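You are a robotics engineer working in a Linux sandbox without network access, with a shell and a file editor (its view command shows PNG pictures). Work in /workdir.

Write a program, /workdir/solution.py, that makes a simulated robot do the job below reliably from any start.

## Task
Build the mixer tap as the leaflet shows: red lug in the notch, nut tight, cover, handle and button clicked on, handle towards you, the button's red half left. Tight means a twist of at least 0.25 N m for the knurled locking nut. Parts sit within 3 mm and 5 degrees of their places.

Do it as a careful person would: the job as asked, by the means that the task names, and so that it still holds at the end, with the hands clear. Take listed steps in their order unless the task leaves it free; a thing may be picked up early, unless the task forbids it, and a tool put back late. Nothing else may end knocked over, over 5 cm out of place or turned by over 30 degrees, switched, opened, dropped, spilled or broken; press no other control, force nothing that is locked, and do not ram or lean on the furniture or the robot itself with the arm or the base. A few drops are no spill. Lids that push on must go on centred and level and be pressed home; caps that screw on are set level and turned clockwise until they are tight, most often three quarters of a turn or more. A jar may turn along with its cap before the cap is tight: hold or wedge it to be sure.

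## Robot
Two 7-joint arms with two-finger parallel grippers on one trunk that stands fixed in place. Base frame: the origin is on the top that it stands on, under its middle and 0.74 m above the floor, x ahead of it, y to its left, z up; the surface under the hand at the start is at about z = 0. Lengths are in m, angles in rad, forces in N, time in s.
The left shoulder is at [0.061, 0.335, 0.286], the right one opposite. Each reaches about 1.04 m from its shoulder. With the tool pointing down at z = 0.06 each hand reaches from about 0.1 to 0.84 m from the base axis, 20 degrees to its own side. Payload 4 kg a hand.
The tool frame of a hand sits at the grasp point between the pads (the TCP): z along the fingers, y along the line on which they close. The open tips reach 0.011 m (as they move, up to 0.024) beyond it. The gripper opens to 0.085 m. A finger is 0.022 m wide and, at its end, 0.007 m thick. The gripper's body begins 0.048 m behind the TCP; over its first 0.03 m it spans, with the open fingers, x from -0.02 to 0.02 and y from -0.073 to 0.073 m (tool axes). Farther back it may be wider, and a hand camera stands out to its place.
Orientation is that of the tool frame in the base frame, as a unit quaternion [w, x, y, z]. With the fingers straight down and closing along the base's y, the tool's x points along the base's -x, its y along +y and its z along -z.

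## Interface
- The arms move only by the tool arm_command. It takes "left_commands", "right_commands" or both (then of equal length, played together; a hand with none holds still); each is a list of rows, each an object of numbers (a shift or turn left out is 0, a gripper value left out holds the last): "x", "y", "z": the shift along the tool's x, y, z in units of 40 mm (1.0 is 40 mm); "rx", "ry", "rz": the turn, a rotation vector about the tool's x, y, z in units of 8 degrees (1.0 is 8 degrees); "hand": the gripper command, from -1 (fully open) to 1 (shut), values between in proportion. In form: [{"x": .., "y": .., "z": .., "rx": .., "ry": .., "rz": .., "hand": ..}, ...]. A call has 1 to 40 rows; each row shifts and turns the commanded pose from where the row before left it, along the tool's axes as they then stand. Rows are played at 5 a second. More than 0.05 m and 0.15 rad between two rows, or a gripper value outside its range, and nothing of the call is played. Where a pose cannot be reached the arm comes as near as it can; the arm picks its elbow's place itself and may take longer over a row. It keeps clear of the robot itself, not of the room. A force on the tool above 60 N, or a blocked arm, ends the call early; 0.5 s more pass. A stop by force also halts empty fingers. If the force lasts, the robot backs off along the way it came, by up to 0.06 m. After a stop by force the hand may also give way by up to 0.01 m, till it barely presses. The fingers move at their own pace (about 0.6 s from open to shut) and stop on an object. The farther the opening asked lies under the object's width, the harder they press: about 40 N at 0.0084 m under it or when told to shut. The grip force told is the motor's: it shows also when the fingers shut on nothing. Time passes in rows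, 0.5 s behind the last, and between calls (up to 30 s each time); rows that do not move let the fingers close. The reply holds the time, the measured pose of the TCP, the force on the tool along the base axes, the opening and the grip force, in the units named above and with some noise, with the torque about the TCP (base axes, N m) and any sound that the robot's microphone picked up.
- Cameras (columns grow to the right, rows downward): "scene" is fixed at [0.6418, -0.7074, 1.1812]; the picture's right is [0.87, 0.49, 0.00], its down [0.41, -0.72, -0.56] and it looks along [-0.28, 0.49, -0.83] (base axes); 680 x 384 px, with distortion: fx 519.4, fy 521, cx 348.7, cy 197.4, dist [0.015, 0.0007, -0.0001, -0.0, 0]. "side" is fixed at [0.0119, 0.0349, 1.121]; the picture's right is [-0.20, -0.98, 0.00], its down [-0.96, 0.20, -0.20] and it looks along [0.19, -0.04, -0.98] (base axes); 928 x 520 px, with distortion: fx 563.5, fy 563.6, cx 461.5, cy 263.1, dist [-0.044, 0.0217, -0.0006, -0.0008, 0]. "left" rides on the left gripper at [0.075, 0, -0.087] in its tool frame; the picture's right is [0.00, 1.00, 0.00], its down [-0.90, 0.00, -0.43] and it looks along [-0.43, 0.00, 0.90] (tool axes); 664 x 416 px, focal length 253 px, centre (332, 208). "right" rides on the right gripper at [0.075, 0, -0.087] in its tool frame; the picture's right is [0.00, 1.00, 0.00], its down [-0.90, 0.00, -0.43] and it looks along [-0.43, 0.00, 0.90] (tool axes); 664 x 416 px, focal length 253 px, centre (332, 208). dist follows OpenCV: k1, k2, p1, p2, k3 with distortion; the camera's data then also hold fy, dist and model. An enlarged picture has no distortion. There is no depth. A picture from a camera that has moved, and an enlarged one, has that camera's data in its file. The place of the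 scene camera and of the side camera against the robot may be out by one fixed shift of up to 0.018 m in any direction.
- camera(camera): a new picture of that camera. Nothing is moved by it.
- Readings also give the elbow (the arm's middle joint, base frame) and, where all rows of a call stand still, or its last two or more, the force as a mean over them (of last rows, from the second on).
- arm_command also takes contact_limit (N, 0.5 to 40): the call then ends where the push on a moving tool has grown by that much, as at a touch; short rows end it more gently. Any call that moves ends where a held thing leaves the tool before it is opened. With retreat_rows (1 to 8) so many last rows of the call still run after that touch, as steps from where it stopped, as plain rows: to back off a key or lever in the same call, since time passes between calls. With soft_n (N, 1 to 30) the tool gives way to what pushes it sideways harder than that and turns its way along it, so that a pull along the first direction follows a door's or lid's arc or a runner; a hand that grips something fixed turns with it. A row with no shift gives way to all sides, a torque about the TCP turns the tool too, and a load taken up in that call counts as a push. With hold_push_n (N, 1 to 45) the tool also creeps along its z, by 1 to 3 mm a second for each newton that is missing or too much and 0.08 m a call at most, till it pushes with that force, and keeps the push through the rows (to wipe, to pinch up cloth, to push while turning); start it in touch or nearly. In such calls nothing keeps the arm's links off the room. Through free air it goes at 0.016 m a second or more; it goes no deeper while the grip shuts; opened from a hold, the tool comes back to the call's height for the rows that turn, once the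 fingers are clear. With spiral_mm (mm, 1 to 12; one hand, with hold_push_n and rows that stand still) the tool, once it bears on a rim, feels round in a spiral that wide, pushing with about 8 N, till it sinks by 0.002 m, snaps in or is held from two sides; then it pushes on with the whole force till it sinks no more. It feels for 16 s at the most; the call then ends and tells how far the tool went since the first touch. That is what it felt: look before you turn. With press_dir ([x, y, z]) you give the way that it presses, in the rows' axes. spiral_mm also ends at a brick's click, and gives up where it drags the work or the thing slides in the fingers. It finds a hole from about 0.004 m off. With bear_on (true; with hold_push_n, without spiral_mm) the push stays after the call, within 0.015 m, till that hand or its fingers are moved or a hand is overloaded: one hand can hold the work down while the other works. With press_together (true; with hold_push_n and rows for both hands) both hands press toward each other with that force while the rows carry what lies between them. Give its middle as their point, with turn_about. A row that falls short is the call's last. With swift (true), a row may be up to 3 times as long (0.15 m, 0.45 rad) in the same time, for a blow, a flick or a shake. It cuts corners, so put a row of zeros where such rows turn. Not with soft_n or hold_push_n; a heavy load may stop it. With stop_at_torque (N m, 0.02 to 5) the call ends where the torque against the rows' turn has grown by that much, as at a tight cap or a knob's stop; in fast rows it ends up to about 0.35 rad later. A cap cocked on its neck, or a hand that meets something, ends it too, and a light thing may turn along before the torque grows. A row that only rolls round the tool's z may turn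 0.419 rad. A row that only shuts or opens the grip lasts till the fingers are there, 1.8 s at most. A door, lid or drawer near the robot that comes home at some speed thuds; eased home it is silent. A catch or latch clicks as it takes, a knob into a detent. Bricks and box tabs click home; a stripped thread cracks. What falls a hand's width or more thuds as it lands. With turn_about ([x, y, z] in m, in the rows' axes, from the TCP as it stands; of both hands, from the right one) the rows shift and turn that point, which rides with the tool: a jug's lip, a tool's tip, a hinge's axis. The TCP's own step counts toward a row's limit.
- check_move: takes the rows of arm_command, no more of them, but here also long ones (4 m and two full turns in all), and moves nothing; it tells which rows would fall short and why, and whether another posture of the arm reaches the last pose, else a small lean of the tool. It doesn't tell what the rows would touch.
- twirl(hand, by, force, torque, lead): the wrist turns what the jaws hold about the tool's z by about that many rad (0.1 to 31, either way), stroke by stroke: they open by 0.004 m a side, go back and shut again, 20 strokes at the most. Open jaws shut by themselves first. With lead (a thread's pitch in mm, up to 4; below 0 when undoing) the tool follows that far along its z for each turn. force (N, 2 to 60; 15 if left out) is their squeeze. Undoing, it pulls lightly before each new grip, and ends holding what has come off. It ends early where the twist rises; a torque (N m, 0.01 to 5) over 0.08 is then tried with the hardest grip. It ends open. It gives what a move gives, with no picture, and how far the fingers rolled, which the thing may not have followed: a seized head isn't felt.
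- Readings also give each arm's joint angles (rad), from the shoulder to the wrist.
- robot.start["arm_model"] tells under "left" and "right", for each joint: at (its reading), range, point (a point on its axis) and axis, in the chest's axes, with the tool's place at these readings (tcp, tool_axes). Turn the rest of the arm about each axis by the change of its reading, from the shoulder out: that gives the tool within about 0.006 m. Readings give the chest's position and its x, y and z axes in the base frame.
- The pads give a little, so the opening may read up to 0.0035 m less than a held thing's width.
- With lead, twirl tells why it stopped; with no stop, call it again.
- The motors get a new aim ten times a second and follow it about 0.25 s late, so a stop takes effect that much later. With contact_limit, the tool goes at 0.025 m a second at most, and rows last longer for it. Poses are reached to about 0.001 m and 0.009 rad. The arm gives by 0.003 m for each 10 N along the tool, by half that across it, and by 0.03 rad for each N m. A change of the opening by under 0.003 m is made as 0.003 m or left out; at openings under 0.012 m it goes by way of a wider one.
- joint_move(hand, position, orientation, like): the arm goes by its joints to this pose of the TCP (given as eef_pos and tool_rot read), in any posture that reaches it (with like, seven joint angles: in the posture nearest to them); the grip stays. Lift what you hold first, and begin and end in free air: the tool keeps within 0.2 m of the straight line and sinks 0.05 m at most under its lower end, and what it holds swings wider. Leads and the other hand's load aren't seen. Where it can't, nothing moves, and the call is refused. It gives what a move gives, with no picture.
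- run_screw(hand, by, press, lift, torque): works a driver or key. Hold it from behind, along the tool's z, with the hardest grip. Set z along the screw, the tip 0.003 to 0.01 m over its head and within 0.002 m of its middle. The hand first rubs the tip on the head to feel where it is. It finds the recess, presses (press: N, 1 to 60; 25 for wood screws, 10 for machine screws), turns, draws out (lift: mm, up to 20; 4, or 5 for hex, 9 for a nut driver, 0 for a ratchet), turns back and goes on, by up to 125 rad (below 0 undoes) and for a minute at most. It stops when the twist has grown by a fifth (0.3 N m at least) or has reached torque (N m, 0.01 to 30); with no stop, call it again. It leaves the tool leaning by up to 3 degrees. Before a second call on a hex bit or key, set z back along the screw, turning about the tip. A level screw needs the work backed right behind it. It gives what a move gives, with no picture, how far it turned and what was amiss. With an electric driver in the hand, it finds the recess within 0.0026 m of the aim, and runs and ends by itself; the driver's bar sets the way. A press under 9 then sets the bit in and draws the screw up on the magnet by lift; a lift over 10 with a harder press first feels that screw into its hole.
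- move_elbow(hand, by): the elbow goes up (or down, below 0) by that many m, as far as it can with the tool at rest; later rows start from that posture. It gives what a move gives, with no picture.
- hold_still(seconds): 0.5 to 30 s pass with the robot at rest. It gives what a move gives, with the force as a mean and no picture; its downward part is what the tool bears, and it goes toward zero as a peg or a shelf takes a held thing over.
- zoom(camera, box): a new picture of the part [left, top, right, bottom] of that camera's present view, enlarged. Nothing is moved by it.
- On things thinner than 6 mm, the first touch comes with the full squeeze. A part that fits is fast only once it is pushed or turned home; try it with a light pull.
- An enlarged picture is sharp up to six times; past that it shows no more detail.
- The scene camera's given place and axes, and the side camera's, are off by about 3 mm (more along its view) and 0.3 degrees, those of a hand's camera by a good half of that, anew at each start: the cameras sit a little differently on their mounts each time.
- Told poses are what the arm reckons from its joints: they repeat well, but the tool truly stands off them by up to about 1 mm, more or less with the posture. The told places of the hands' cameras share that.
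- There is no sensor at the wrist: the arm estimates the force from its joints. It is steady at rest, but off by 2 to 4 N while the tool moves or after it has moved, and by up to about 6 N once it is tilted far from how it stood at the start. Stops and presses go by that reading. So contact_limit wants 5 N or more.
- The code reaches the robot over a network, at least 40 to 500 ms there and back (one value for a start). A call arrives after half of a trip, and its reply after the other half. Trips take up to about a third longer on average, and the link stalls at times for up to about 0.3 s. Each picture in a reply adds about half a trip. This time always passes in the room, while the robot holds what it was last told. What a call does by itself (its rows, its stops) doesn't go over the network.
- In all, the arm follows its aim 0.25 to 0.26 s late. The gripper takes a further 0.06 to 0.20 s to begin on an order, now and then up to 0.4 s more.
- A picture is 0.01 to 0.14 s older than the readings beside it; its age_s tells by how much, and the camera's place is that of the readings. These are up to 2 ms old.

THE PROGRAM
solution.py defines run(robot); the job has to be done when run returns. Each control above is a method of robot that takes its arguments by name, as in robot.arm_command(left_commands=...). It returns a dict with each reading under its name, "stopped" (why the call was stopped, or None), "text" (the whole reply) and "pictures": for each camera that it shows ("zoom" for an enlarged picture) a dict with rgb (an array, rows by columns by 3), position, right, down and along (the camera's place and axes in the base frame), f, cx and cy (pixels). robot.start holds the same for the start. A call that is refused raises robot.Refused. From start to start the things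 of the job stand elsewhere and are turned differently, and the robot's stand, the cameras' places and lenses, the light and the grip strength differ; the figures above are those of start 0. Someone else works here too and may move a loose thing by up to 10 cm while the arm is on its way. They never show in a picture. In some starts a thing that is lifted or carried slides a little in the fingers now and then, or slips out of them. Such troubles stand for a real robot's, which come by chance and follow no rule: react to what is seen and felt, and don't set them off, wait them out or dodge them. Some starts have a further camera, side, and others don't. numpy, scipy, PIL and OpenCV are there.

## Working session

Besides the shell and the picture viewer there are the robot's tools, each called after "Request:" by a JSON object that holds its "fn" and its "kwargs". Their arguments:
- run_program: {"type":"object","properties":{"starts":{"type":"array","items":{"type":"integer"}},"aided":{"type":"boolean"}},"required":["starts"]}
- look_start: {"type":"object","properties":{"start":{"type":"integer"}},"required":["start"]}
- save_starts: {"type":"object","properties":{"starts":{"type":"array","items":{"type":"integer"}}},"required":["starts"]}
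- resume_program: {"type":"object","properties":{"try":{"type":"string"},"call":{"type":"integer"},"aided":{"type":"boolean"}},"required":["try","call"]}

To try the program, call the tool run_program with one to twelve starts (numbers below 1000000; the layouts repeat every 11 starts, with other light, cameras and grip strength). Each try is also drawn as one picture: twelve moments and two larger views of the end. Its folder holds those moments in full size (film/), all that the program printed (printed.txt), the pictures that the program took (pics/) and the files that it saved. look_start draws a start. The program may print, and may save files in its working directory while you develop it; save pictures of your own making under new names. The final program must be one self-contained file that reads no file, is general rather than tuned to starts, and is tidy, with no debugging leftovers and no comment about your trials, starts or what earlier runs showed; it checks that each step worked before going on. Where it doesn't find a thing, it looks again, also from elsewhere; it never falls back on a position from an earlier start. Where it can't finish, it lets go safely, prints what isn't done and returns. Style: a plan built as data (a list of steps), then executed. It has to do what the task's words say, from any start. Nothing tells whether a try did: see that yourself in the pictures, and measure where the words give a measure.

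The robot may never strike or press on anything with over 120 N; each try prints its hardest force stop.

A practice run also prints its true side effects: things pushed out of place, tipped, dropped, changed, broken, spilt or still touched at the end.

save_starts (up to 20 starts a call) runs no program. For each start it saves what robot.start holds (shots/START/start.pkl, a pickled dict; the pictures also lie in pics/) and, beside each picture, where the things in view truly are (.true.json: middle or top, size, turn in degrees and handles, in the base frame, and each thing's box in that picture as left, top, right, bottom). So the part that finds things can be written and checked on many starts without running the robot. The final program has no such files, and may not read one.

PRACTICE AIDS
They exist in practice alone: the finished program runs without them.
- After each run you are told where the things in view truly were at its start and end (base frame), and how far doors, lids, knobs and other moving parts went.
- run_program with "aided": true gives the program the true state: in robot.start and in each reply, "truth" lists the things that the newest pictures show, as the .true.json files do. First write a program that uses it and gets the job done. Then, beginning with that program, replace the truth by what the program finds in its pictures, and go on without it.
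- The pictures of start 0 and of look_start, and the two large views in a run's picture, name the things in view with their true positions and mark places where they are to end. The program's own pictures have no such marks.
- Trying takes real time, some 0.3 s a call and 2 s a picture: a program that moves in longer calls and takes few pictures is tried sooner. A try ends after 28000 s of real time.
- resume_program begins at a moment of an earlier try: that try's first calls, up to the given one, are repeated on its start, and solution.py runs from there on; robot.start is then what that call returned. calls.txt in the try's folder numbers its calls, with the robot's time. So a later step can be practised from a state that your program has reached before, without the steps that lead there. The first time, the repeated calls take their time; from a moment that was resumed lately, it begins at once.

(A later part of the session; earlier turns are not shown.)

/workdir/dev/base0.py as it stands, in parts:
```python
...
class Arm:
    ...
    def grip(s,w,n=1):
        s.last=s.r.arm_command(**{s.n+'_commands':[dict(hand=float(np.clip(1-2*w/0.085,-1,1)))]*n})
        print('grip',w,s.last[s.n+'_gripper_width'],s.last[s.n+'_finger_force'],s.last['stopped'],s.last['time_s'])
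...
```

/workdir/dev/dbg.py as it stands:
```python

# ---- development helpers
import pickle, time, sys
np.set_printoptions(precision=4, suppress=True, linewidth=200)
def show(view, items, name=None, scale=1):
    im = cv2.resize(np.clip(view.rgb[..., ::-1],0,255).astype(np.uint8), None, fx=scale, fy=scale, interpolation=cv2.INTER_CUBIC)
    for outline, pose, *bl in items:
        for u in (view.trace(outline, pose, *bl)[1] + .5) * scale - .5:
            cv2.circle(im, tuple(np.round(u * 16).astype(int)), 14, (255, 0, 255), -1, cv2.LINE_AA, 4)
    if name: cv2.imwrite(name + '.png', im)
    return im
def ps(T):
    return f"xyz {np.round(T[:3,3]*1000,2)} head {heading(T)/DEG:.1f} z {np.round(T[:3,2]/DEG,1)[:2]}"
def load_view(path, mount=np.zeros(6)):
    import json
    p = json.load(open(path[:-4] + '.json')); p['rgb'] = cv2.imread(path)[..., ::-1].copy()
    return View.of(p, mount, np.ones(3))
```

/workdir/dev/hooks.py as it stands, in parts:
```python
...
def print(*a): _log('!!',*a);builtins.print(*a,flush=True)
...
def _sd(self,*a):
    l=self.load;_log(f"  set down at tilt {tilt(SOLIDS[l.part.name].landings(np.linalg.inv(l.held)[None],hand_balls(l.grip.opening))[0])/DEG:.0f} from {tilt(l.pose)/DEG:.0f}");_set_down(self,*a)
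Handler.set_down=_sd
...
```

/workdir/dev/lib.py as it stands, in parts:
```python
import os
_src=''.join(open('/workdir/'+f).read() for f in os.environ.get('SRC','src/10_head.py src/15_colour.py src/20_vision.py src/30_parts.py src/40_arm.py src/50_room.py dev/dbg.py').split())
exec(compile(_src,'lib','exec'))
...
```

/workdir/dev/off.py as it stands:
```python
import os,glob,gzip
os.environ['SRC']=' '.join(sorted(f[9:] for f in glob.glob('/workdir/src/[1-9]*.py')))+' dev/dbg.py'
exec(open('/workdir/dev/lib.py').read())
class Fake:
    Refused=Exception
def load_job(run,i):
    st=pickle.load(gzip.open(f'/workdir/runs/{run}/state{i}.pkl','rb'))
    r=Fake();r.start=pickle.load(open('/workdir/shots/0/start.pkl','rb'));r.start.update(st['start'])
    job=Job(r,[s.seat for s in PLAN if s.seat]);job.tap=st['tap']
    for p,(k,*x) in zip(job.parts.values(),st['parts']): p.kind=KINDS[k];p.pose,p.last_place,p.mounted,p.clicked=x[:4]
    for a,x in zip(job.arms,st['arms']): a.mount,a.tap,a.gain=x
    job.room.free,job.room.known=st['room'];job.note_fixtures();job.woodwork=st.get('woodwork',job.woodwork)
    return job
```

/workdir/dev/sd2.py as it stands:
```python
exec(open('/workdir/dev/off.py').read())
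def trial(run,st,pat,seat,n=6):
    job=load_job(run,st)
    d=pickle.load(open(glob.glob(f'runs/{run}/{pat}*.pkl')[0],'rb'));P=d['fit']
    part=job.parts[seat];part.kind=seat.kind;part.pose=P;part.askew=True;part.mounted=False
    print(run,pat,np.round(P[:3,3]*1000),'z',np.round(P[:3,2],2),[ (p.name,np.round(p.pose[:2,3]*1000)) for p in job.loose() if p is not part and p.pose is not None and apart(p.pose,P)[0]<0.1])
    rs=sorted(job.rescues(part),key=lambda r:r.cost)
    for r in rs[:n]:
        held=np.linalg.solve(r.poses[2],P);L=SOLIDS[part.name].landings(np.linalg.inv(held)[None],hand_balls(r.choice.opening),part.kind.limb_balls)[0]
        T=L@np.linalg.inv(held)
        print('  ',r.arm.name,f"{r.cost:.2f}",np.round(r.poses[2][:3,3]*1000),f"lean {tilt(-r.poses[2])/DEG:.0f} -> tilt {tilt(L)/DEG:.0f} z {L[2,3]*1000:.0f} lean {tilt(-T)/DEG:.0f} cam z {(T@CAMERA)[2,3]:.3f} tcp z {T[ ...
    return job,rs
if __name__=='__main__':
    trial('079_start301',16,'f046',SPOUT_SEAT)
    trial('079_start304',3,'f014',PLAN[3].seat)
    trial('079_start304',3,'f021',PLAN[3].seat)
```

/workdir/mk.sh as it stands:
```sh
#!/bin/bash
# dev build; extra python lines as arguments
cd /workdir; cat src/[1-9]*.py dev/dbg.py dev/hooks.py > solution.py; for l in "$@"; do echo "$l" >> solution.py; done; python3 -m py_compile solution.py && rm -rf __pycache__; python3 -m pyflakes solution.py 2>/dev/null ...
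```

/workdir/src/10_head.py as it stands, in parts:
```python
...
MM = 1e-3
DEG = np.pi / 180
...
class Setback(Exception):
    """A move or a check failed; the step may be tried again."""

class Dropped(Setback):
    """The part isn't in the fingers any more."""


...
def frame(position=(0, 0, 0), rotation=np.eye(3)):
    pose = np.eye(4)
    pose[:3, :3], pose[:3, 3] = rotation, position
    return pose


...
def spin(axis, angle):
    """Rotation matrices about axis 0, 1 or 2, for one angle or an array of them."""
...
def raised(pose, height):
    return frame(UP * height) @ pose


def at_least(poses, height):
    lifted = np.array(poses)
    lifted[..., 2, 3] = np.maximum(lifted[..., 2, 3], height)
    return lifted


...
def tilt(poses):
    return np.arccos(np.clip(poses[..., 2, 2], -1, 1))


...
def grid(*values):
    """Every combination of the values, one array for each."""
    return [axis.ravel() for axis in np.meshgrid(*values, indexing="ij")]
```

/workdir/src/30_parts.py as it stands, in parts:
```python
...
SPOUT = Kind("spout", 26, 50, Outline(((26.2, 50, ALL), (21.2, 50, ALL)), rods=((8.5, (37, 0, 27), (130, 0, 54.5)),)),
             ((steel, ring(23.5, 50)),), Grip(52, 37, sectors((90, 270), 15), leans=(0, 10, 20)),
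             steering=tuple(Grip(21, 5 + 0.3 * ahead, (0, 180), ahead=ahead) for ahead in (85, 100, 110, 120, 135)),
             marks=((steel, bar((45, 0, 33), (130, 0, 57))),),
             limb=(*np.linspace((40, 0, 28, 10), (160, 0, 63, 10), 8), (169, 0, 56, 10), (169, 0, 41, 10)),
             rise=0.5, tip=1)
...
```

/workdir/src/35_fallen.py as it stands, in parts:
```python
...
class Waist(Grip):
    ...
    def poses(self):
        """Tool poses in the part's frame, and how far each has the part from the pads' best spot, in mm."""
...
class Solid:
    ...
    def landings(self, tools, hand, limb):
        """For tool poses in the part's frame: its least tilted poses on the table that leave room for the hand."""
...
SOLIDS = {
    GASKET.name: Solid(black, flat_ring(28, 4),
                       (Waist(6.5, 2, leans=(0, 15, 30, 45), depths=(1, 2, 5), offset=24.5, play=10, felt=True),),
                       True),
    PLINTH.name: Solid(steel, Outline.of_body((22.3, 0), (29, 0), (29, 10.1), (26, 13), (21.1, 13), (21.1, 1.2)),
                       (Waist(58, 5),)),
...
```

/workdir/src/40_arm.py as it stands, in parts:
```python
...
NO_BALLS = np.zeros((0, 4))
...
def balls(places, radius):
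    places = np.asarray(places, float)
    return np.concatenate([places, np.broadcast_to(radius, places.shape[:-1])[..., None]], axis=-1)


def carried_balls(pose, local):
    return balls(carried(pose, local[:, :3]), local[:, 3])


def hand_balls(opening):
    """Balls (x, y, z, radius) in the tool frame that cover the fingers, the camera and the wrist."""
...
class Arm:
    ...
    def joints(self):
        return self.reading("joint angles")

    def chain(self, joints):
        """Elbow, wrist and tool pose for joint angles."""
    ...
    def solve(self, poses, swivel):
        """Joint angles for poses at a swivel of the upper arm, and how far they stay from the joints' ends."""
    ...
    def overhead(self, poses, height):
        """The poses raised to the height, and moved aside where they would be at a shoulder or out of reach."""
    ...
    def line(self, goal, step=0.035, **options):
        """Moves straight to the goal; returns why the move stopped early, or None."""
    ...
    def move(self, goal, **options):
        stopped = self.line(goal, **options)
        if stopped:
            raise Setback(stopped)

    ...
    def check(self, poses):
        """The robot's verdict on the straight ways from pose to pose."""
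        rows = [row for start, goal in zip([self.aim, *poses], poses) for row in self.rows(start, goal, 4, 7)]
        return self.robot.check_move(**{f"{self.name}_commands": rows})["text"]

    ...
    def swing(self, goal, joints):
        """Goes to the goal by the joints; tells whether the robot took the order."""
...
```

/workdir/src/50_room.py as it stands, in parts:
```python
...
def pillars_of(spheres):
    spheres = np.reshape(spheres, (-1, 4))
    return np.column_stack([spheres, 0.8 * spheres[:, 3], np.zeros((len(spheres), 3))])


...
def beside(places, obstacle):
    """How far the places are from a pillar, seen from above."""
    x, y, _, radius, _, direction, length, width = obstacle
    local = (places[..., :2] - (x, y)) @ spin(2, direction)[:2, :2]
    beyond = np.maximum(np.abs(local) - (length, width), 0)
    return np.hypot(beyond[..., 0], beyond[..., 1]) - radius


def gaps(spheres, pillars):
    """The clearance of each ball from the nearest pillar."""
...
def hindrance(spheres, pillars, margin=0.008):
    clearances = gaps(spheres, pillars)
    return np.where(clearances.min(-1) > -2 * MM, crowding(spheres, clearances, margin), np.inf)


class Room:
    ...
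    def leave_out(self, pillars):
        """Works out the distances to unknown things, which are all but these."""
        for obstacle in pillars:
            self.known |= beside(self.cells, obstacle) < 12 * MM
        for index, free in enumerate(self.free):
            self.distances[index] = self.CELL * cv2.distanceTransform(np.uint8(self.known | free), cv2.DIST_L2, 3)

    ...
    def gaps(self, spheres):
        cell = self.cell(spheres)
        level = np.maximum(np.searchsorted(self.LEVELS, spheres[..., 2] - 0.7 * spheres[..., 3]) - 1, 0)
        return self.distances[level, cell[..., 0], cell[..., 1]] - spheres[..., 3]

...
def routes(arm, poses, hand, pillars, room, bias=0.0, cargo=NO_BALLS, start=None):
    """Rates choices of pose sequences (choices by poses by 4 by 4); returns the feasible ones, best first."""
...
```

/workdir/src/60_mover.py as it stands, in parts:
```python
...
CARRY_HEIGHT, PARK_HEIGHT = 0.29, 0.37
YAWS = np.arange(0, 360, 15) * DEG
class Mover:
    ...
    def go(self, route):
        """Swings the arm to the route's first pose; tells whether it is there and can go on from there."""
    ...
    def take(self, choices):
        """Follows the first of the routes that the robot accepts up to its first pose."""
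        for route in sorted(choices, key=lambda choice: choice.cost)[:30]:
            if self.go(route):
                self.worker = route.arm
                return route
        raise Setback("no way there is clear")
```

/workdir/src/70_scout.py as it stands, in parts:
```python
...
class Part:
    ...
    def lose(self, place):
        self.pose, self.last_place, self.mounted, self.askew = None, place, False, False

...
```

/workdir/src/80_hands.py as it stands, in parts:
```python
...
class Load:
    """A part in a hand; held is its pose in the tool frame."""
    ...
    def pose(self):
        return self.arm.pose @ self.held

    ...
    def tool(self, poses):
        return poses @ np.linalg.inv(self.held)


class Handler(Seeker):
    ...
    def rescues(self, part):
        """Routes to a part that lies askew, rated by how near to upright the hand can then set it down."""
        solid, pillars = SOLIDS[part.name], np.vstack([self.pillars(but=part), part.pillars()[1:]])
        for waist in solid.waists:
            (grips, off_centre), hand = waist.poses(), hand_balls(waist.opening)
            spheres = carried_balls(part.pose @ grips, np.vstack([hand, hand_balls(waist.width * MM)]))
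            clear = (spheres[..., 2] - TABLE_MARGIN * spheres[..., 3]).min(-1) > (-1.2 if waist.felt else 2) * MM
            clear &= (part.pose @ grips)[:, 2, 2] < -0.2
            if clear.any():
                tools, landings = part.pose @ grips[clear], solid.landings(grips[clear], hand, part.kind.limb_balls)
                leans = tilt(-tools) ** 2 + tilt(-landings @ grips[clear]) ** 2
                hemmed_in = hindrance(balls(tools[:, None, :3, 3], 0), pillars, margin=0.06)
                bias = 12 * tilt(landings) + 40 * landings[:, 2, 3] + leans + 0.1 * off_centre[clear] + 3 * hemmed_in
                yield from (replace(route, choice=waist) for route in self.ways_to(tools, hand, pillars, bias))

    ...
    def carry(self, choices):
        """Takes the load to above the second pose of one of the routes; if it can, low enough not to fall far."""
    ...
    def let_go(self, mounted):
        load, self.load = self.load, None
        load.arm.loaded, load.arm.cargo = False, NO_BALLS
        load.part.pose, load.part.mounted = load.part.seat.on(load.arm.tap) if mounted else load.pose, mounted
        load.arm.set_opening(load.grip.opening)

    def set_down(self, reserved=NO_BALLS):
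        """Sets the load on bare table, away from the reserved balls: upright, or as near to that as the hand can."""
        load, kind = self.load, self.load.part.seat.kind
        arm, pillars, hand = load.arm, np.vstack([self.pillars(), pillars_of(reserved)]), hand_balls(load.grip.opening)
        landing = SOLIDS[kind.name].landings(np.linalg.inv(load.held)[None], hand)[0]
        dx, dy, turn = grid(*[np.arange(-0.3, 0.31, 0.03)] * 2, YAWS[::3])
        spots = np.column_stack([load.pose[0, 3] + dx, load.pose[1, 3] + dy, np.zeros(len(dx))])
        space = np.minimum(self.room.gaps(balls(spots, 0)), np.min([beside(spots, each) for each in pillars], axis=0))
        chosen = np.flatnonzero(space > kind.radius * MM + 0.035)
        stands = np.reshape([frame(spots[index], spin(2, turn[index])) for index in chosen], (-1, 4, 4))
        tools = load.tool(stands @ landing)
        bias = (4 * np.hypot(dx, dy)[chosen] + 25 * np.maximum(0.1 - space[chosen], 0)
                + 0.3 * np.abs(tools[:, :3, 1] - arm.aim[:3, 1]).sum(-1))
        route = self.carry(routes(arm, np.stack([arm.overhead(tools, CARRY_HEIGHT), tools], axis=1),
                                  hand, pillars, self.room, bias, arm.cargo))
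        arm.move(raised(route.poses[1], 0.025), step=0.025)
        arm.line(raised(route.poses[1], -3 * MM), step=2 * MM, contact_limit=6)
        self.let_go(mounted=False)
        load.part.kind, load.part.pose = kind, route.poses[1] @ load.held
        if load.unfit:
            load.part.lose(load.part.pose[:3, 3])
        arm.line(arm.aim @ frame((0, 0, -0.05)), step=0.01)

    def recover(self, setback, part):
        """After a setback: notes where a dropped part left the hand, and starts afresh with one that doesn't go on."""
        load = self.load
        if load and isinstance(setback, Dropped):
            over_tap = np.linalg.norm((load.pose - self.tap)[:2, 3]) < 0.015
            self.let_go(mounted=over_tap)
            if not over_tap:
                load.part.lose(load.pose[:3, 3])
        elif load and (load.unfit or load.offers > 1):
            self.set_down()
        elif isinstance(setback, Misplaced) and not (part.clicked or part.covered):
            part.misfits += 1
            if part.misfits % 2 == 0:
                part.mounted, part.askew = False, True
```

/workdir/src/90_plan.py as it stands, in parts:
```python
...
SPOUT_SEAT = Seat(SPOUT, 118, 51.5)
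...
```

View /workdir/my/m.png

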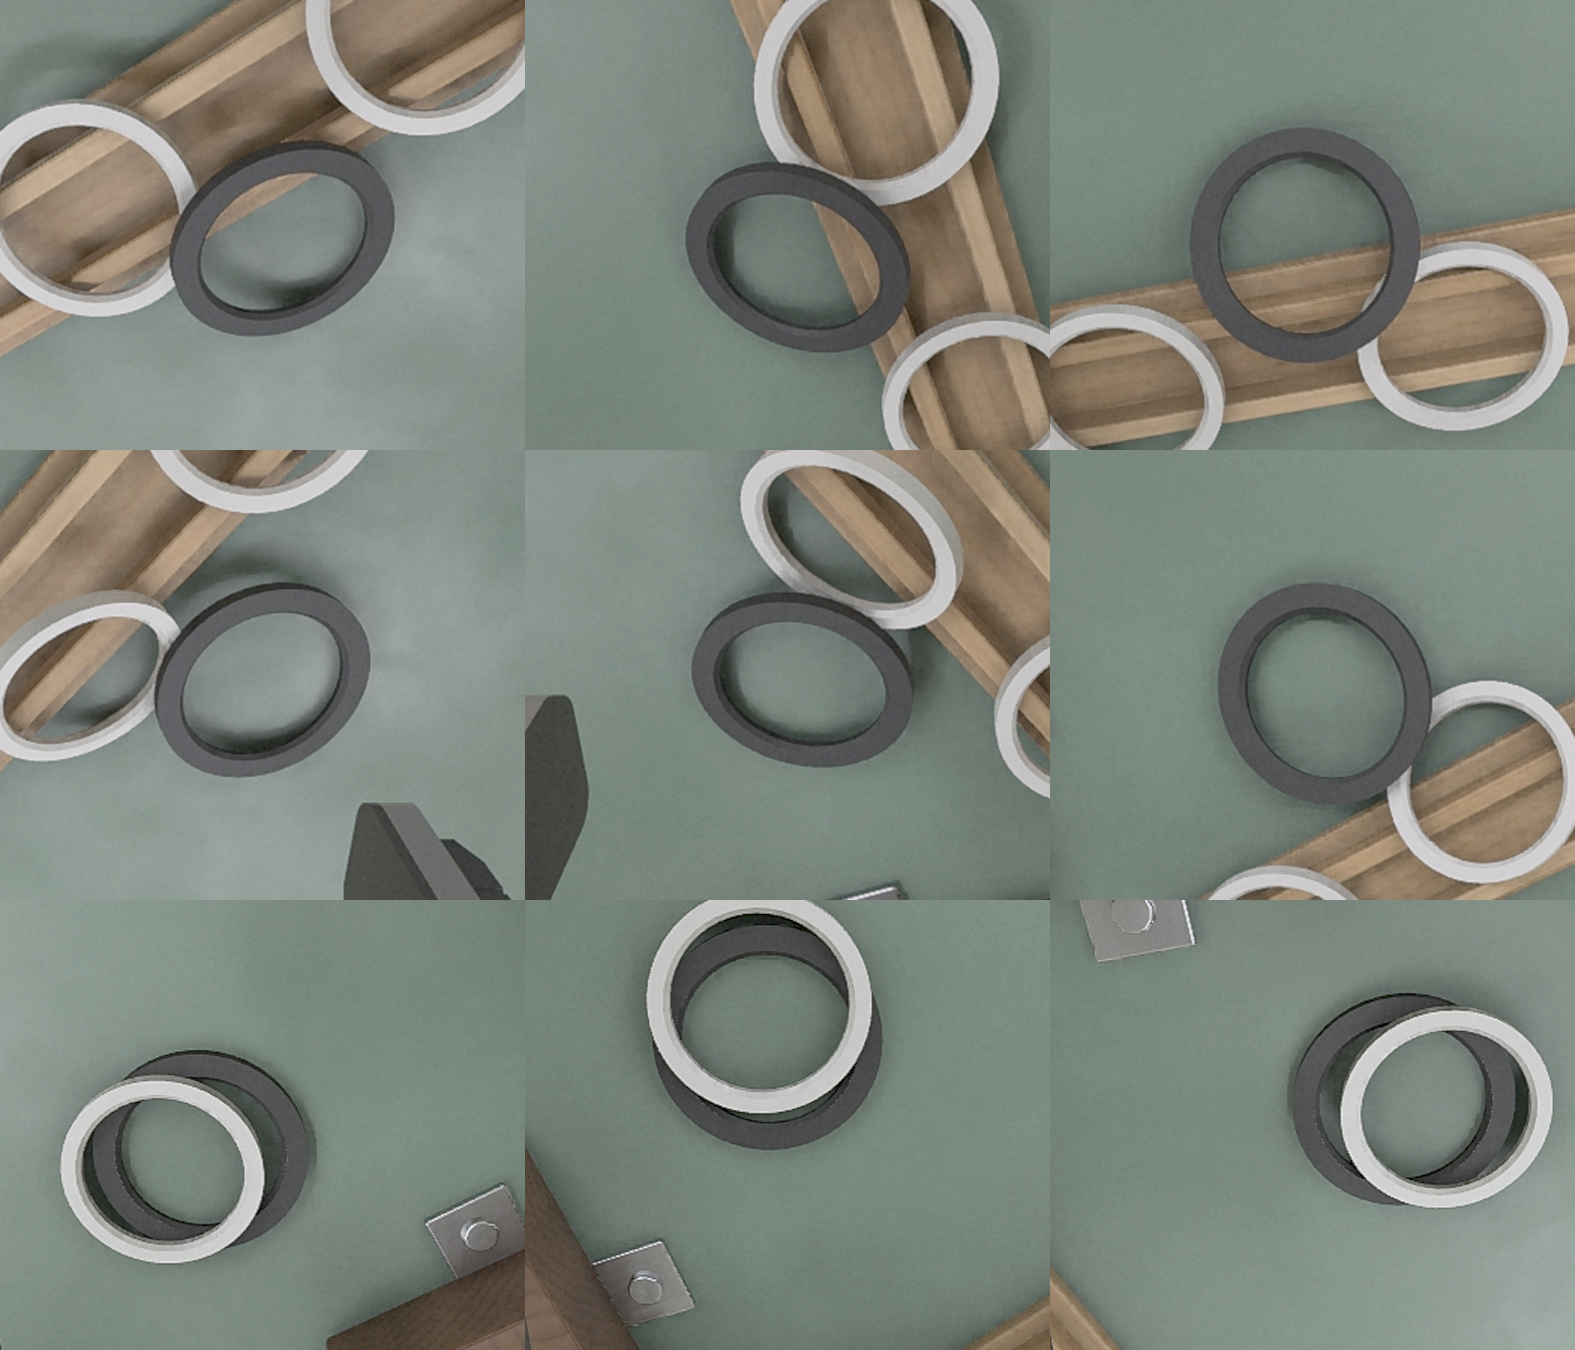

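```bash
cd /workdir && python3 - <<'EOF'
def sub(f,a,b):
    s=open(f).read();assert s.count(a)==1,(f,a,s.count(a));open(f,'w').write(s.replace(a,b))
sub('src/80_hands.py','''                hemmed_in = hindrance(balls(tools[:, None, :3, 3], 0), pillars, margin=0.06)
                bias = 12 * tilt(landings) + 40 * landings[:, 2, 3] + leans + 0.1 * off_centre[clear] + 3 * hemmed_in
''','''                bias = 12 * tilt(landings) + 40 * landings[:, 2, 3] + leans + 0.1 * off_centre[clear]
''')
s=open('src/80_hands.py').read()
a=s.index('    def set_down(self, reserved=NO_BALLS):');b=s.index('    def recover(self')
s=s[:a]+'''    def ways_down(self, reserved):
        """Routes that stand the load on bare table, away from the reserved balls, as upright as the hand can."""
        load, kind = self.load, self.load.part.seat.kind
        arm, pillars, hand = load.arm, np.vstack([self.pillars(), pillars_of(reserved)]), hand_balls(load.grip.opening)
        landing = SOLIDS[kind.name].landings(np.linalg.inv(load.held)[None], hand, kind.limb_balls)[0]
        dx, dy, turn = grid(*[np.arange(-0.3, 0.31, 0.03)] * 2, YAWS[::3])
        spots = np.column_stack([load.pose[0, 3] + dx, load.pose[1, 3] + dy, np.zeros(len(dx))])
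        space = np.minimum(self.room.gaps(balls(spots, 0)), np.min([beside(spots, each) for each in pillars], axis=0))
        chosen = np.flatnonzero(space > kind.radius * MM + 0.035)
        stands = np.reshape([frame(spots[index], spin(2, turn[index])) for index in chosen], (-1, 4, 4))
        tools = load.tool(stands @ landing)
        bias = (4 * np.hypot(dx, dy)[chosen] + 25 * np.maximum(0.1 - space[chosen], 0)
                + 0.3 * np.abs(tools[:, :3, 1] - arm.aim[:3, 1]).sum(-1))
        return routes(arm, np.stack([arm.overhead(tools, CARRY_HEIGHT), tools], axis=1),
                      hand, pillars, self.room, bias, arm.cargo)

    def put(self, goal):
        """Lowers the hand towards the goal till the load bears on something, lets go and backs off."""
        load, arm = self.load, self.load.arm
        arm.line(raised(goal, -3 * MM), step=2 * MM, contact_limit=6)
        self.let_go(mounted=False)
        load.part.kind, load.part.pose = load.part.seat.kind, goal @ load.held
        if load.unfit:
            load.part.lose(load.part.pose[:3, 3])
        arm.line(arm.aim @ frame((0, 0, -0.05)), step=0.01)

    def set_down(self, reserved=NO_BALLS):
        """Puts the load on bare table or, if no way there is clear, on whatever is right under it."""
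        load = self.load
        try:
            goal = self.carry(self.ways_down(reserved)).poses[1]
        except Blocked:
            load.unfit = True
            self.put(raised(load.arm.aim, -load.pose[2, 3]))
            raise
        load.arm.move(raised(goal, 0.025), step=0.025)
        self.put(goal)

'''+s[b:]
open('src/80_hands.py','w').write(s)
sub('src/60_mover.py','raise Setback("no way there is clear")','raise Blocked("no way there is clear")')
sub('src/10_head.py','''class Dropped(Setback):''','''class Blocked(Setback):
    """The arm has no way to where it should go."""


class Dropped(Setback):''')
sub('dev/hooks.py','hand_balls(l.grip.opening))[0])','hand_balls(l.grip.opening),l.part.kind.limb_balls)[0])')
EOF
python3 dev/lint.py; grep -n "landings" src/*.py; sed -n 1,400p runs/079_start301/calls.txt | sed -n 268,285p | cut -c1-200
```

```text
unused def run
2144 lines
src/35_fallen.py:49:    def landings(self, tools, hand, limb):
src/80_hands.py:80:                tools, landings = part.pose @ grips[clear], solid.landings(grips[clear], hand, part.kind.limb_balls)
src/80_hands.py:81:                leans = tilt(-tools) ** 2 + tilt(-landings @ grips[clear]) ** 2
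src/80_hands.py:82:                bias = 12 * tilt(landings) + 40 * landings[:, 2, 3] + leans + 0.1 * off_centre[clear]
src/80_hands.py:202:        landing = SOLIDS[kind.name].landings(np.linalg.inv(load.held)[None], hand, kind.limb_balls)[0]
268 510.8 s zoom
269 514.0 s arm_command
270 514.2 s zoom
271 545.7 s arm_command
272 549.6 s joint_move
273 549.7 s check_move
274 557.1 s joint_move
275 557.2 s check_move
276 558.0 s arm_command
277 559.8 s arm_command
278 560.8 s arm_command
279 561.6 s arm_command
280 564.6 s arm_command
281 565.8 s arm_command
282 567.4 s arm_command
```

```bash
cd /workdir && cat > dev/hook2.py <<'EOF'
RESUME=('runs/079_start301',7);STOP=9
def TWEAK(job):
    p=job.parts[SPOUT_SEAT];p.kind=SPOUT;p.askew=True;p.pose=pickle.load(open('/workdir/runs/079_start301/f046_tumbled_spout.pkl','rb'))['fit']
    job.room.leave_out(job.pillars())
EOF
./mk.sh "$(cat dev/hook2.py)"
```

```text
(no output)
```

Request:
{"fn": "resume_program", "kwargs": {"try": "079_start301", "call": 271}}

```text
start 301: the program ran to its end; ended at 2740 s after 1034 calls; force stops 0; side effects: none; picture: runs/080_start301/film.png
truly, at the start (base frame, m): base gasket middle [0.201, 0.278, 0.016], turned -93.0 degrees; slide ring middle [0.195, 0.192, 0.016], turned -93.0 degrees; swivel spout middle [0.263, -0.058, 0.037], turned -156.0 degrees; slide ring middle [0.19, 0.106, 0.016], turned -93.0 degrees; valve cartridge middle [0.248, 0.391, 0.036], turned 154.0 degrees; knurled locking nut middle [0.403, 0.224, 0.008], turned 101.0 degrees; dome cover middle [0.354, -0.421, 0.012], turned 2.0 degrees; tap handle middle [0.21, -0.241, 0.017], turned 87.0 degrees; hot and cold button middle [0.285, -0.325, 0.006], turned -10.0 degrees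; mixer tap leaflet middle [0.51, -0.047, 0.133], turned -86.0 degrees; tap carton middle [0.58, 0.42, 0.035], turned -86.0 degrees; ring rest middle [0.195, 0.192, 0.007], turned -93.0 degrees
truly, at the end (base frame, m): base gasket middle [0.206, -0.05, 0.032], turned -27.0 degrees; plinth ring middle [0.205, -0.05, 0.041], turned -149.0 degrees; slide ring middle [0.206, -0.05, 0.049], turned -95.0 degrees; swivel spout middle [0.127, -0.052, 0.086], turned -89.0 degrees; slide ring middle [0.205, -0.05, 0.105], turned -136.0 degrees; valve cartridge middle [0.248, 0.391, 0.036], turned 154.0 degrees; knurled locking nut middle [0.403, 0.224, 0.008], turned 101.0 degrees; dome cover middle [0.354, -0.421, 0.012], turned 2.0 degrees; tap handle middle [0.21, -0.241, 0.017], turned 87.0 degrees; hot and cold button middle [0.285, -0.325, 0.006], turned -10.0 degrees; ring rest middle [0.197, 0.194, 0.007], turned -94.0 degrees; mixer tap leaflet middle [0.51, -0.047, 0.133], turned -86.0 degrees; prop block middle [0.175, -0.373, 0.017], turned -90.0 degrees
spout on: no way there is clear
spout on: no way there is clear
spout on: no way there is clear
spout on: no way there is clear
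spout on: no way there is clear
spout on: no way there is clear
spout on: the part slipped out of the fingers
The tap is built.
```

```bash
cd /workdir && grep -v "f0.._lying\|f1.._lying\|arm_c13" runs/080_start301/log.txt | cut -c1-170 | head -75; echo ...; grep "examine\|tumbled\|set down\|!!\|===" runs/080_start301/log.txt | cut -c1-170
```

```text
=== 7 spout on (call 0, t 546, real 198)
   #1 t566 l joint0  p[ 30.1 162.9 370.2] F[-0.6  1.   1.1] w85.3 
   #3 t573 r joint0  p[308.  -93.4 289.4] F[-1.9 -0.8 -1.5] w68.9 
  take right cost 15.45 yaw -68 lean 59 swivel -0.00
   #5 t574 r arm_c1 [-0.6] p[308.  -93.4 289.5] F[-1.8 -0.7 -1.5] w68.9 
   #6 t576 r arm_c6  p[307.9 -93.6  97.7] F[-2.5 -1.1  0.6] w68.9 
   #7 t577 r arm_c2  p[295.8 -75.4  85.1] F[-0.6 -2.7 -0.9] w68.9 
   #8 t580 r arm_c12 {'contact_limit': 6} p[273.4 -44.9  62. ] F[-0.9 -1.4 -0.3] w68.9 
   #9 t581 r arm_c1 [0.06] p[274.5 -44.6  62.5] F[-1.2 -1.6 -0.3] w50.4 
   #10 t583 r arm_c5  p[273.8 -44.1  97.8] F[-2.  -1.  -3.8] w50.4 
  set down at tilt 33 from 173
   #11 t585 r arm_c8  p[274.2 -44.8 290.5] F[-1.7 -0.2 -3.7] w50.4 
    REFUSED joint_move it found no way there; nothing moved
   #14 t591 l joint0  p[289.7 329.7 369.6] F[-0.4  0.6 -0.6] w85.3 
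    REFUSED joint_move it found no way there; nothing moved
    REFUSED joint_move it found no way there; nothing moved
    REFUSED joint_move it found no way there; nothing moved
    REFUSED joint_move it found no way there; nothing moved
    REFUSED joint_move it found no way there; nothing moved
    REFUSED joint_move it found no way there; nothing moved
    REFUSED joint_move it found no way there; nothing moved
    REFUSED joint_move it found no way there; nothing moved
    REFUSED joint_move it found no way there; nothing moved
    REFUSED joint_move it found no way there; nothing moved
    REFUSED joint_move it found no way there; nothing moved
    REFUSED joint_move it found no way there; nothing moved
    REFUSED joint_move it found no way there; nothing moved
    REFUSED joint_move it found no way there; nothing moved
    REFUSED joint_move it found no way there; nothing moved
    REFUSED joint_move it found no way there; nothing moved
    REFUSED joint_move it found no way there; nothing moved
    REFUSED joint_move it found no way there; nothing moved
    REFUSED joint_move it found no way there; nothing moved
    REFUSED joint_move it found no way there; nothing moved
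    REFUSED joint_move it found no way there; nothing moved
    REFUSED joint_move it found no way there; nothing moved
    REFUSED joint_move it found no way there; nothing moved
    REFUSED joint_move it found no way there; nothing moved
    REFUSED joint_move it found no way there; nothing moved
    REFUSED joint_move it found no way there; nothing moved
    REFUSED joint_move it found no way there; nothing moved
    REFUSED joint_move it found no way there; nothing moved
    REFUSED joint_move it found no way there; nothing moved
   #73 t608 r arm_c40 {'contact_limit': 6} p[272.9 -44.8  62.7] F[-3.1 -1.6  0.3] w50.4 stopped in row 31 (right hand): TOUCH
   #74 t609 r arm_c1 [-0.6] p[272.8 -44.8  62.6] F[-3.2 -1.2 -0.2] w68.1 
   #75 t610 r arm_c6  p[298.3 -79.8  88.2] F[-3.6 -0.6 -2.6] w68.1 
!! spout on: no way there is clear
   #76 t613 r arm_c9  p[297.3 -79.6 290.4] F[-2.1 -0.6 -1.1] w68.1 
   #78 t616 r joint0  p[267.5 -32.2 360.4] F[-0.4 -0.2 -0.6] w68.1 
  take right cost 0.06 yaw -7 lean 0 swivel -0.00
   #80 t618 r arm_c1 [-1.0] p[267.9 -32.  360.1] F[-0.4 -0.2 -0.4] w85.3 
  odd spots [[205.0, -4.0], [262.0, -41.0]]
   #89 t642 r joint0  p[274.8 -36.7 289.6] F[-0.2  1.1 -0.4] w85.3 
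  take right cost -1.08 yaw -160 lean 0 swivel -0.00
   #91 t644 r arm_c3  p[274.6 -37.  189.3] F[-0.3 -0.7  1.2] w85.3 
    f001_tumbled_spout q 0.55 spot [275. -37.   0.] xyz [267. -32.  79.] tilt 173 90s
  supported True
  examine 0.55 askew
   #97 t682 r arm_c4  p[274.8 -37.2 290.4] F[-0.5 -0.4 -0.7] w85.3 
   #99 t693 r joint0  p[205.   -3.8 289.6] F[-1.3 -1.1  0. ] w85.3 
  take right cost -0.89 yaw -160 lean 0 swivel -0.00
   #101 t694 r arm_c3  p[204.5  -3.6 189.6] F[-1.  -0.1  1.1] w85.3 
    f008_tumbled_spout q 0.32 spot [205.  -4.   0.] xyz [232. -26.  26.] tilt 78 69s
  examine 0.00 askew
   #107 t733 r arm_c4  p[204.8  -2.9 290. ] F[-1.9 -0.8 -0.5] w85.3 
   #109 t745 r joint0  p[261.7 -41.  289.8] F[-0.6 -0.8  0.2] w85.3 
  take right cost -0.87 yaw 155 lean 0 swivel -0.00
   #111 t746 r arm_c3  p[261.6 -41.1 190.3] F[-0.4  0.6  0.5] w85.3 
    f009_tumbled_spout q 0.53 spot [262. -41.   0.] xyz [267. -32.  79.] tilt 173 75s
  supported True
  examine 0.53 askew
   #117 t784 r arm_c4  p[261.4 -40.7 290.2] F[-0.4 -0.1 -0.9] w85.3 
   #119 t787 r joint0  p[267.6 -32.1 360.1] F[-1.4  0.1 -0.9] w85.3 
  take right cost 0.05 yaw 173 lean 0 swivel -0.00
  odd spots [[204.0, 1.0], [279.0, -37.0]]
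...
=== 7 spout on (call 0, t 546, real 198)
  set down at tilt 33 from 173
!! spout on: no way there is clear
    f001_tumbled_spout q 0.55 spot [275. -37.   0.] xyz [267. -32.  79.] tilt 173 90s
  examine 0.55 askew
    f008_tumbled_spout q 0.32 spot [205.  -4.   0.] xyz [232. -26.  26.] tilt 78 69s
  examine 0.00 askew
    f009_tumbled_spout q 0.53 spot [262. -41.   0.] xyz [267. -32.  79.] tilt 173 75s
  examine 0.53 askew
    f016_tumbled_spout q 0.32 spot [204.   1.   0.] xyz [233. -25.  25.] tilt 76 79s
  examine 0.00 askew
    f017_tumbled_spout q 0.25 spot [144.  32.   0.] xyz [151.  38.  51.] tilt 88 82s
  examine 0.00 askew
  set down at tilt 33 from 173
!! spout on: no way there is clear
    f018_tumbled_spout q 0.59 spot [275. -37.   0.] xyz [267. -33.  79.] tilt 173 89s
  examine 0.59 askew
  set down at tilt 36 from 173
!! spout on: no way there is clear
    f025_tumbled_spout q 0.50 spot [273. -43.   0.] xyz [266. -38.  79.] tilt 173 74s
  examine 0.50 askew
    f032_tumbled_spout q 0.33 spot [199.  -5.   0.] xyz [242.  31.  26.] tilt 77 82s
  examine 0.00 askew
    f033_tumbled_spout q 0.46 spot [259. -42.   0.] xyz [266. -37.  79.] tilt 173 76s
  examine 0.46 askew
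    f040_tumbled_spout q 0.29 spot [172.   8.   0.] xyz [123. -38.  50.] tilt 122 83s
  examine 0.00 askew
    f041_tumbled_spout q 0.51 spot [234. -20.   0.] xyz [268. -37.  79.] tilt 173 83s
  examine 0.51 askew
    f048_tumbled_spout q 0.32 spot [159.  17.   0.] xyz [153. -36.  32.] tilt 74 66s
  examine 0.00 askew
    f049_tumbled_spout q 0.70 spot [240. -14.   0.] xyz [268. -37.  79.] tilt 173 61s
  examine 0.70 askew
  set down at tilt 33 from 173
!! spout on: no way there is clear
    f056_tumbled_spout q 0.75 spot [275. -43.   0.] xyz [268. -36.  79.] tilt 173 85s
  examine 0.75 askew
  set down at tilt 33 from 173
!! spout on: no way there is clear
    f063_tumbled_spout q 0.61 spot [274. -39.   0.] xyz [266. -34.  79.] tilt 173 82s
  examine 0.61 askew
  set down at tilt 33 from 173
!! spout on: no way there is clear
    f070_tumbled_spout q 0.53 spot [273. -39.   0.] xyz [265. -34.  79.] tilt 173 72s
  examine 0.53 askew
    f077_tumbled_spout q 0.35 spot [188.   3.   0.] xyz [169.   1.  37.] tilt 80 71s
  examine 0.00 askew
    f078_tumbled_spout q 0.48 spot [257. -38.   0.] xyz [265. -34.  79.] tilt 173 72s
  examine 0.48 askew
    f085_tumbled_spout q 0.30 spot [171.  10.   0.] xyz [125. -40.  49.] tilt 123 79s
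  examine 0.00 askew
    f086_tumbled_spout q 0.30 spot [210.  -7.   0.] xyz [235. -26.  29.] tilt 77 86s
  examine 0.00 askew
    f087_tumbled_spout q 0.29 spot [163.  22.   0.] xyz [133.  -7.  54.] tilt 72 82s
  examine 0.00 askew
    f088_tumbled_spout q 0.71 spot [235. -10.   0.] xyz [268. -33.  79.] tilt 173 97s
  examine 0.71 askew
  set down at tilt 33 from 173
!! spout on: the part slipped out of the fingers
    f095_tumbled_spout q 0.57 spot [296. -35.   0.] xyz [317. -12.  26.] tilt 90 68s
  examine 0.57 askew
    f102_tumbled_spout q 0.27 spot [ 359. -130.    0.] xyz [ 360. -134.   23.] tilt 55 62s
  examine 0.00 askew
    f103_tumbled_spout q 0.51 spot [304. -34.   0.] xyz [316. -12.  26.] tilt 89 91s
  examine 0.51 askew
  set down at tilt 0 from 90
    f110_tumbled_spout q 0.64 spot [ 349. -192.    0.] xyz [ 348. -193.    6.] tilt 12 81s
  examine 0.90 
=== 8 upper slide ring on (call 1011, t 2705, real 3689)
=== 9 cartridge in, its red lug in the notch (call 1034, t 2739, real 3709)
=== 10 nut tight (call 1034, t 2739, real 3709)
=== 11 spout towards the robot (call 1034, t 2739, real 3709)
=== 12 dome cover clicked on (call 1034, t 2739, real 3709)
=== 13 handle clicked on, towards the robot (call 1034, t 2739, real 3709)
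=== 14 button clicked on, red half left (call 1034, t 2739, real 3709)
=== 15 spout still towards the robot (call 1034, t 2739, real 3710)
=== 16 hands clear (call 1034, t 2739, real 3710)
!! The tap is built.
```

```bash
cd /workdir && cat > dev/sd3.py <<'EOF'
__name__='x'
exec(open('/workdir/dev/sd2.py').read())
job,rs=trial('079_start301',16,'f046',SPOUT_SEAT,1)
part=job.parts[SPOUT_SEAT];P=part.pose
r=rs[0];arm=r.arm
load=Load(arm,part,r.choice,np.linalg.solve(r.poses[2],P),True);job.load=load;part.pose=None
now=at_least(r.poses[2],0.29);arm.aim=now
q=np.roll(Rotation.from_matrix(now[:3,:3]).as_quat(),1)
arm.readings.update({'right_eef_pos':now[:3,3],'right_tool_rot':q,'right_joint angles':r.joints[3],'right_gripper_width':0.05})
arm.cargo=carried_balls(load.held,SPOUT.limb_balls)
print(np.round(r.joints[3],2));print(arm.range.T)
ws=job.ways_down(NO_BALLS);print(len(ws))
for i,w in enumerate(ws):
    if i>30 and i%5: continue
    T=arm.chain(np.linspace(arm.joints,w.joints[0],21))[2][:,:3,3]
    line=np.linspace(T[0],T[-1],21)
    print(i,f"{w.cost:.2f}",np.round(w.poses[1][:3,3]*1000),np.round(w.poses[1][:3,2],2),np.round(w.joints[0],2),f"dev {np.linalg.norm(T-line,axis=1).max():.2f} sink {0.29-T[:,2].min():.2f}")
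EOF
python3 dev/sd3.py
```

```text
079_start301 f046 [269. -32.  79.] z [-0.13  0.   -0.99] []
   right 15.50 [274. -44.  62.] lean 59 -> tilt 33 z 59 lean 92 cam z 0.151 tcp z 0.080
[ 0.19  0.38 -0.    2.   -0.9   1.45 -0.81]
[[-3.0543 -2.1991 -3.0543  0.0349 -3.0543 -2.042  -3.0543]
 [ 3.0543  2.1991  3.0543  2.5307  3.0543  2.042   3.0543]]
69
0 3.54 [ 62. 147.  80.] [-0.97  0.26  0.03] [ 0.65  0.96 -0.45  1.68 -1.07  1.52  2.49] dev 0.03 sink 0.01
1 3.69 [ 330. -185.   80.] [-0.5   0.87  0.03] [-0.58  0.89 -0.45  1.88 -0.73  1.68  2.61] dev 0.02 sink 0.01
2 3.79 [ 62. 177.  80.] [-0.97  0.26  0.03] [ 0.67  0.97 -0.45  1.64 -1.08  1.52  2.47] dev 0.03 sink 0.01
3 4.02 [ 300. -185.   80.] [-0.5   0.87  0.03] [-0.61  0.87 -0.45  1.98 -0.71  1.64  2.66] dev 0.02 sink 0.02
4 4.15 [ 32. 147.  80.] [-0.97  0.26  0.03] [ 0.69  0.94 -0.45  1.74 -1.12  1.48  2.54] dev 0.03 sink 0.01
5 4.16 [ 32. 177.  80.] [-0.97  0.26  0.03] [ 0.72  0.95 -0.45  1.7  -1.13  1.47  2.51] dev 0.03 sink 0.01
6 4.20 [ 62. 117.  80.] [-0.97  0.26  0.03] [ 0.6   0.93 -0.45  1.76 -1.05  1.52  2.54] dev 0.02 sink 0.01
7 4.24 [ 330. -155.   80.] [-0.5   0.87  0.03] [-0.52  0.89 -0.45  1.91 -0.78  1.64  2.62] dev 0.02 sink 0.01
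8 4.25 [ 92. 117.  80.] [-0.97  0.26  0.03] [ 0.56  0.95 -0.45  1.69 -1.    1.57  2.5 ] dev 0.02 sink 0.01
9 4.26 [ 92. 147.  80.] [-0.97  0.26  0.03] [ 0.61  0.98 -0.45  1.61 -1.03  1.57  2.44] dev 0.02 sink 0.01
10 4.28 [ 330. -215.   80.] [-0.5   0.87  0.03] [-0.64  0.9  -0.45  1.85 -0.67  1.73  2.6 ] dev 0.02 sink 0.01
11 4.45 [ 92. 177.  80.] [-0.97  0.26  0.03] [ 0.63  1.   -0.45  1.55 -1.04  1.57  2.41] dev 0.02 sink 0.01
12 4.62 [326. 266.  80.] [0.87 0.5  0.03] [ 1.58  0.84 -0.    1.88 -1.08 -1.4   0.37] dev 0.22 sink 0.18
13 4.74 [327. -30.  80.] [ 0.5  -0.87  0.03] [ 1.61  1.07  0.45  1.34  0.73  1.95 -2.34] dev 0.17 sink 0.10
14 5.00 [296. 266.  80.] [0.87 0.5  0.03] [ 1.64  0.84 -0.    1.88 -1.14 -1.42  0.38] dev 0.22 sink 0.18
15 5.00 [ 32. 207.  80.] [-0.97  0.26  0.03] [ 0.73  0.95 -0.45  1.71 -1.14  1.46  2.52] dev 0.03 sink 0.01
16 5.02 [ 330. -125.   80.] [-0.5   0.87  0.03] [-0.45  0.88 -0.45  1.92 -0.84  1.6   2.63] dev 0.02 sink 0.01
17 5.24 [ 360. -275.   80.] [-0.5   0.87  0.03] [-0.95  1.13 -0.9   1.66 -0.44  1.7   2.21] dev 0.03 sink 0.02
18 5.44 [92. 87. 80.] [-0.97  0.26  0.03] [ 0.51  0.93 -0.45  1.77 -0.97  1.57  2.54] dev 0.02 sink 0.01
19 5.77 [ 360. -245.   80.] [-0.5   0.87  0.03] [-0.9   1.11 -0.9   1.71 -0.47  1.63  2.23] dev 0.03 sink 0.02
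20 5.90 [ 32. 117.  80.] [-0.97  0.26  0.03] [ 0.64  0.91 -0.45  1.83 -1.09  1.48  2.59] dev 0.03 sink 0.01
21 5.95 [330. -95.  80.] [-0.5   0.87  0.03] [-0.38  0.88 -0.45  1.94 -0.9   1.56  2.64] dev 0.02 sink 0.02
22 6.02 [ 360. -305.   80.] [-0.5   0.87  0.03] [-0.99  1.14 -0.9   1.61 -0.41  1.77  2.2 ] dev 0.03 sink 0.02
23 6.29 [ 360. -215.   80.] [-0.5   0.87  0.03] [-0.61  0.93 -0.45  1.74 -0.7   1.77  2.54] dev 0.02 sink 0.01
24 6.30 [300.  85.  80.] [-0.5   0.87  0.03] [-0.22  1.05 -0.9   1.95 -1.08  1.    2.56] dev 0.04 sink 0.04
25 6.60 [ 360. -335.   80.] [-0.5   0.87  0.03] [-1.02  1.16 -0.9   1.55 -0.38  1.84  2.18] dev 0.04 sink 0.01
26 6.61 [300. 115.  80.] [-0.5   0.87  0.03] [-0.14  1.06 -0.9   1.91 -1.13  0.98  2.56] dev 0.04 sink 0.04
27 6.70 [300. 145.  80.] [-0.5   0.87  0.03] [-0.07  1.07 -0.9   1.87 -1.17  0.95  2.56] dev 0.04 sink 0.04
28 6.72 [ 360. -185.   80.] [-0.5   0.87  0.03] [-0.55  0.92 -0.45  1.78 -0.75  1.72  2.55] dev 0.02 sink 0.01
29 7.18 [330. -65.  80.] [-0.5   0.87  0.03] [-0.58  1.05 -0.9   1.94 -0.76  1.23  2.4 ] dev 0.04 sink 0.04
30 7.40 [  2. 177.  80.] [-0.97  0.26  0.03] [ 0.77  0.94 -0.45  1.73 -1.18  1.43  2.54] dev 0.04 sink 0.01
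35 7.72 [ 328. -215.   80.] [0.26 0.97 0.03] [-0.44  0.81  0.45  2.47 -1.02  1.84 -2.91] dev 0.02 sink 0.02
40 8.38 [330.  -5.  80.] [-0.5   0.87  0.03] [-0.43  1.06 -0.9   1.93 -0.87  1.15  2.44] dev 0.05 sink 0.04
45 9.32 [ 360. -125.   80.] [-0.5   0.87  0.03] [-0.43  0.91 -0.45  1.82 -0.85  1.63  2.57] dev 0.02 sink 0.01
50 10.34 [330. 175.  80.] [-0.5   0.87  0.03] [-0.01  1.11 -0.9   1.72 -1.11  0.96  2.46] dev 0.04 sink 0.04
55 10.73 [ 388. -335.   80.] [0.26 0.97 0.03] [-1.48  1.03 -0.9   2.05 -0.71  1.24  2.44] dev 0.05 sink 0.04
60 11.43 [-28. 147.  80.] [-0.97  0.26  0.03] [ 0.53  1.07 -0.9   1.85 -0.98  1.06  2.45] dev 0.05 sink 0.04
65 12.48 [  2. 117.  80.] [-0.97  0.26  0.03] [ 0.43  1.07 -0.9   1.89 -0.92  1.11  2.44] dev 0.05 sink 0.04
```

```bash
cd /workdir && sed -n 268,290p runs/080_start301/calls.txt; cat > dev/hook3.py <<'EOF'
RESUME=('runs/079_start301',7);STOP=8
def TWEAK(job):
    p=job.parts[SPOUT_SEAT];p.kind=SPOUT;p.askew=True;P=pickle.load(open('/workdir/runs/079_start301/f046_tumbled_spout.pkl','rb'))['fit']
    p.pose=P;job.room.leave_out(job.pillars())
    arm=job.arms[1];T=arm.pose.copy();T[2,3]=0.0625
    job.load=Load(arm,p,SOLIDS['spout'].waists[0],np.linalg.solve(T,P),True);p.pose=None
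    arm.loaded=True;arm.cargo=carried_balls(job.load.held,SPOUT.limb_balls)
    ws=job.ways_down(NO_BALLS);q0=arm.joints;T0=arm.pose
    print('start',np.round(q0,2))
    for w in ws[:2]:
        print('goal',np.round(w.joints[0],2),arm.check(w.poses[:1])[:400])
        for s in (1,0.75,0.5,0.3,0.15):
            q=q0+s*(w.joints[0]-q0);G=arm.chain(q)[2]
            ok=arm.swing(G,q);print('share',s,ok,np.round(arm.joints,2),f'lean {tilt(-G)/DEG:.0f} part tilt {tilt(G@job.load.held)/DEG:.0f}')
            if ok:
                print('  rest',arm.swing(w.poses[0],w.joints[0]),np.round(arm.joints,2));break
        print('back',arm.swing(T0,q0))
    raise SystemExit
EOF
./mk.sh "$(cat dev/hook3.py)"
```

```text
268 510.8 s zoom
269 514.0 s arm_command
270 514.2 s zoom
271 545.7 s arm_command
272 565.6 s joint_move
273 565.7 s check_move
274 573.2 s joint_move
275 573.3 s check_move
276 574.1 s arm_command
277 576.0 s arm_command
278 577.0 s arm_command
279 580.0 s arm_command
280 581.0 s arm_command
281 582.6 s arm_command
282 585.1 s arm_command
283 585.2 s check_move
284 591.3 s joint_move
285 591.4 s check_move
286 591.6 s check_move
287 591.9 s check_move
288 592.1 s check_move
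289 592.3 s check_move
290 592.5 s check_move
```

Request:
{"fn": "resume_program", "kwargs": {"try": "080_start301", "call": 284}}

```text
start 301: the program ran to its end; ended at 609 s after 9 calls; force stops 0; side effects: mt spout is still touched; picture: runs/081_start301/film.png
truly, at the start (base frame, m): base gasket middle [0.201, 0.278, 0.016], turned -93.0 degrees; slide ring middle [0.195, 0.192, 0.016], turned -93.0 degrees; swivel spout middle [0.263, -0.058, 0.037], turned -156.0 degrees; slide ring middle [0.19, 0.106, 0.016], turned -93.0 degrees; valve cartridge middle [0.248, 0.391, 0.036], turned 154.0 degrees; knurled locking nut middle [0.403, 0.224, 0.008], turned 101.0 degrees; dome cover middle [0.354, -0.421, 0.012], turned 2.0 degrees; tap handle middle [0.21, -0.241, 0.017], turned 87.0 degrees; hot and cold button middle [0.285, -0.325, 0.006], turned -10.0 degrees; mixer tap leaflet middle [0.51, -0.047, 0.133], turned -86.0 degrees; tap carton middle [0.58, 0.42, 0.035], turned -86.0 degrees; ring rest middle [0.195, 0.192, 0.007], turned -93.0 degrees
truly, at the end (base frame, m): base gasket middle [0.206, -0.05, 0.032], turned -27.0 degrees; plinth ring middle [0.205, -0.05, 0.041], turned -149.0 degrees; slide ring middle [0.205, -0.05, 0.049], turned -107.0 degrees; swivel spout middle [0.315, -0.085, 0.288], turned -175.0 degrees; slide ring middle [0.192, 0.108, 0.016], turned -94.0 degrees; valve cartridge middle [0.248, 0.391, 0.036], turned 154.0 degrees; knurled locking nut middle [0.403, 0.224, 0.008], turned 101.0 degrees; dome cover middle [0.354, -0.421, 0.012], turned 2.0 degrees; tap handle middle [0.21, -0.241, 0.017], turned 87.0 degrees; hot and cold button middle [0.285, -0.325, 0.006], turned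 -10.0 degrees; mixer tap leaflet middle [0.51, -0.047, 0.133], turned -86.0 degrees; prop block middle [0.175, -0.373, 0.017], turned -90.0 degrees; ring rest middle [0.197, 0.194, 0.007], turned -94.0 degrees
start [ 0.12  0.38 -0.08  2.   -0.89  1.42 -0.83]
goal [ 0.65  0.96 -0.45  1.67 -1.07  1.52  2.49] right hand would fall short: row 1 (row 1: joint 6, 7 at its end (1 is at the shoulder); short by 0.063 m and 0.646 rad; another posture of the arm reaches the last pose)
share 1 False [ 0.12  0.38 -0.08  2.   -0.89  1.42 -0.83] lean 92 part tilt 33
share 0.75 True [ 0.49  0.83 -0.39  1.75 -1.    1.48  1.65] lean 83 part tilt 62
  rest True [ 0.63  0.98 -0.49  1.66 -1.04  1.5   2.48]
back False
goal [-0.58  0.9  -0.45  1.87 -0.73  1.69  2.61] every row is in reach
share 1 True [-0.58  0.91 -0.45  1.86 -0.72  1.68  2.61] lean 92 part tilt 33
  rest True [-0.58  0.91 -0.45  1.86 -0.72  1.68  2.61]
back False
```

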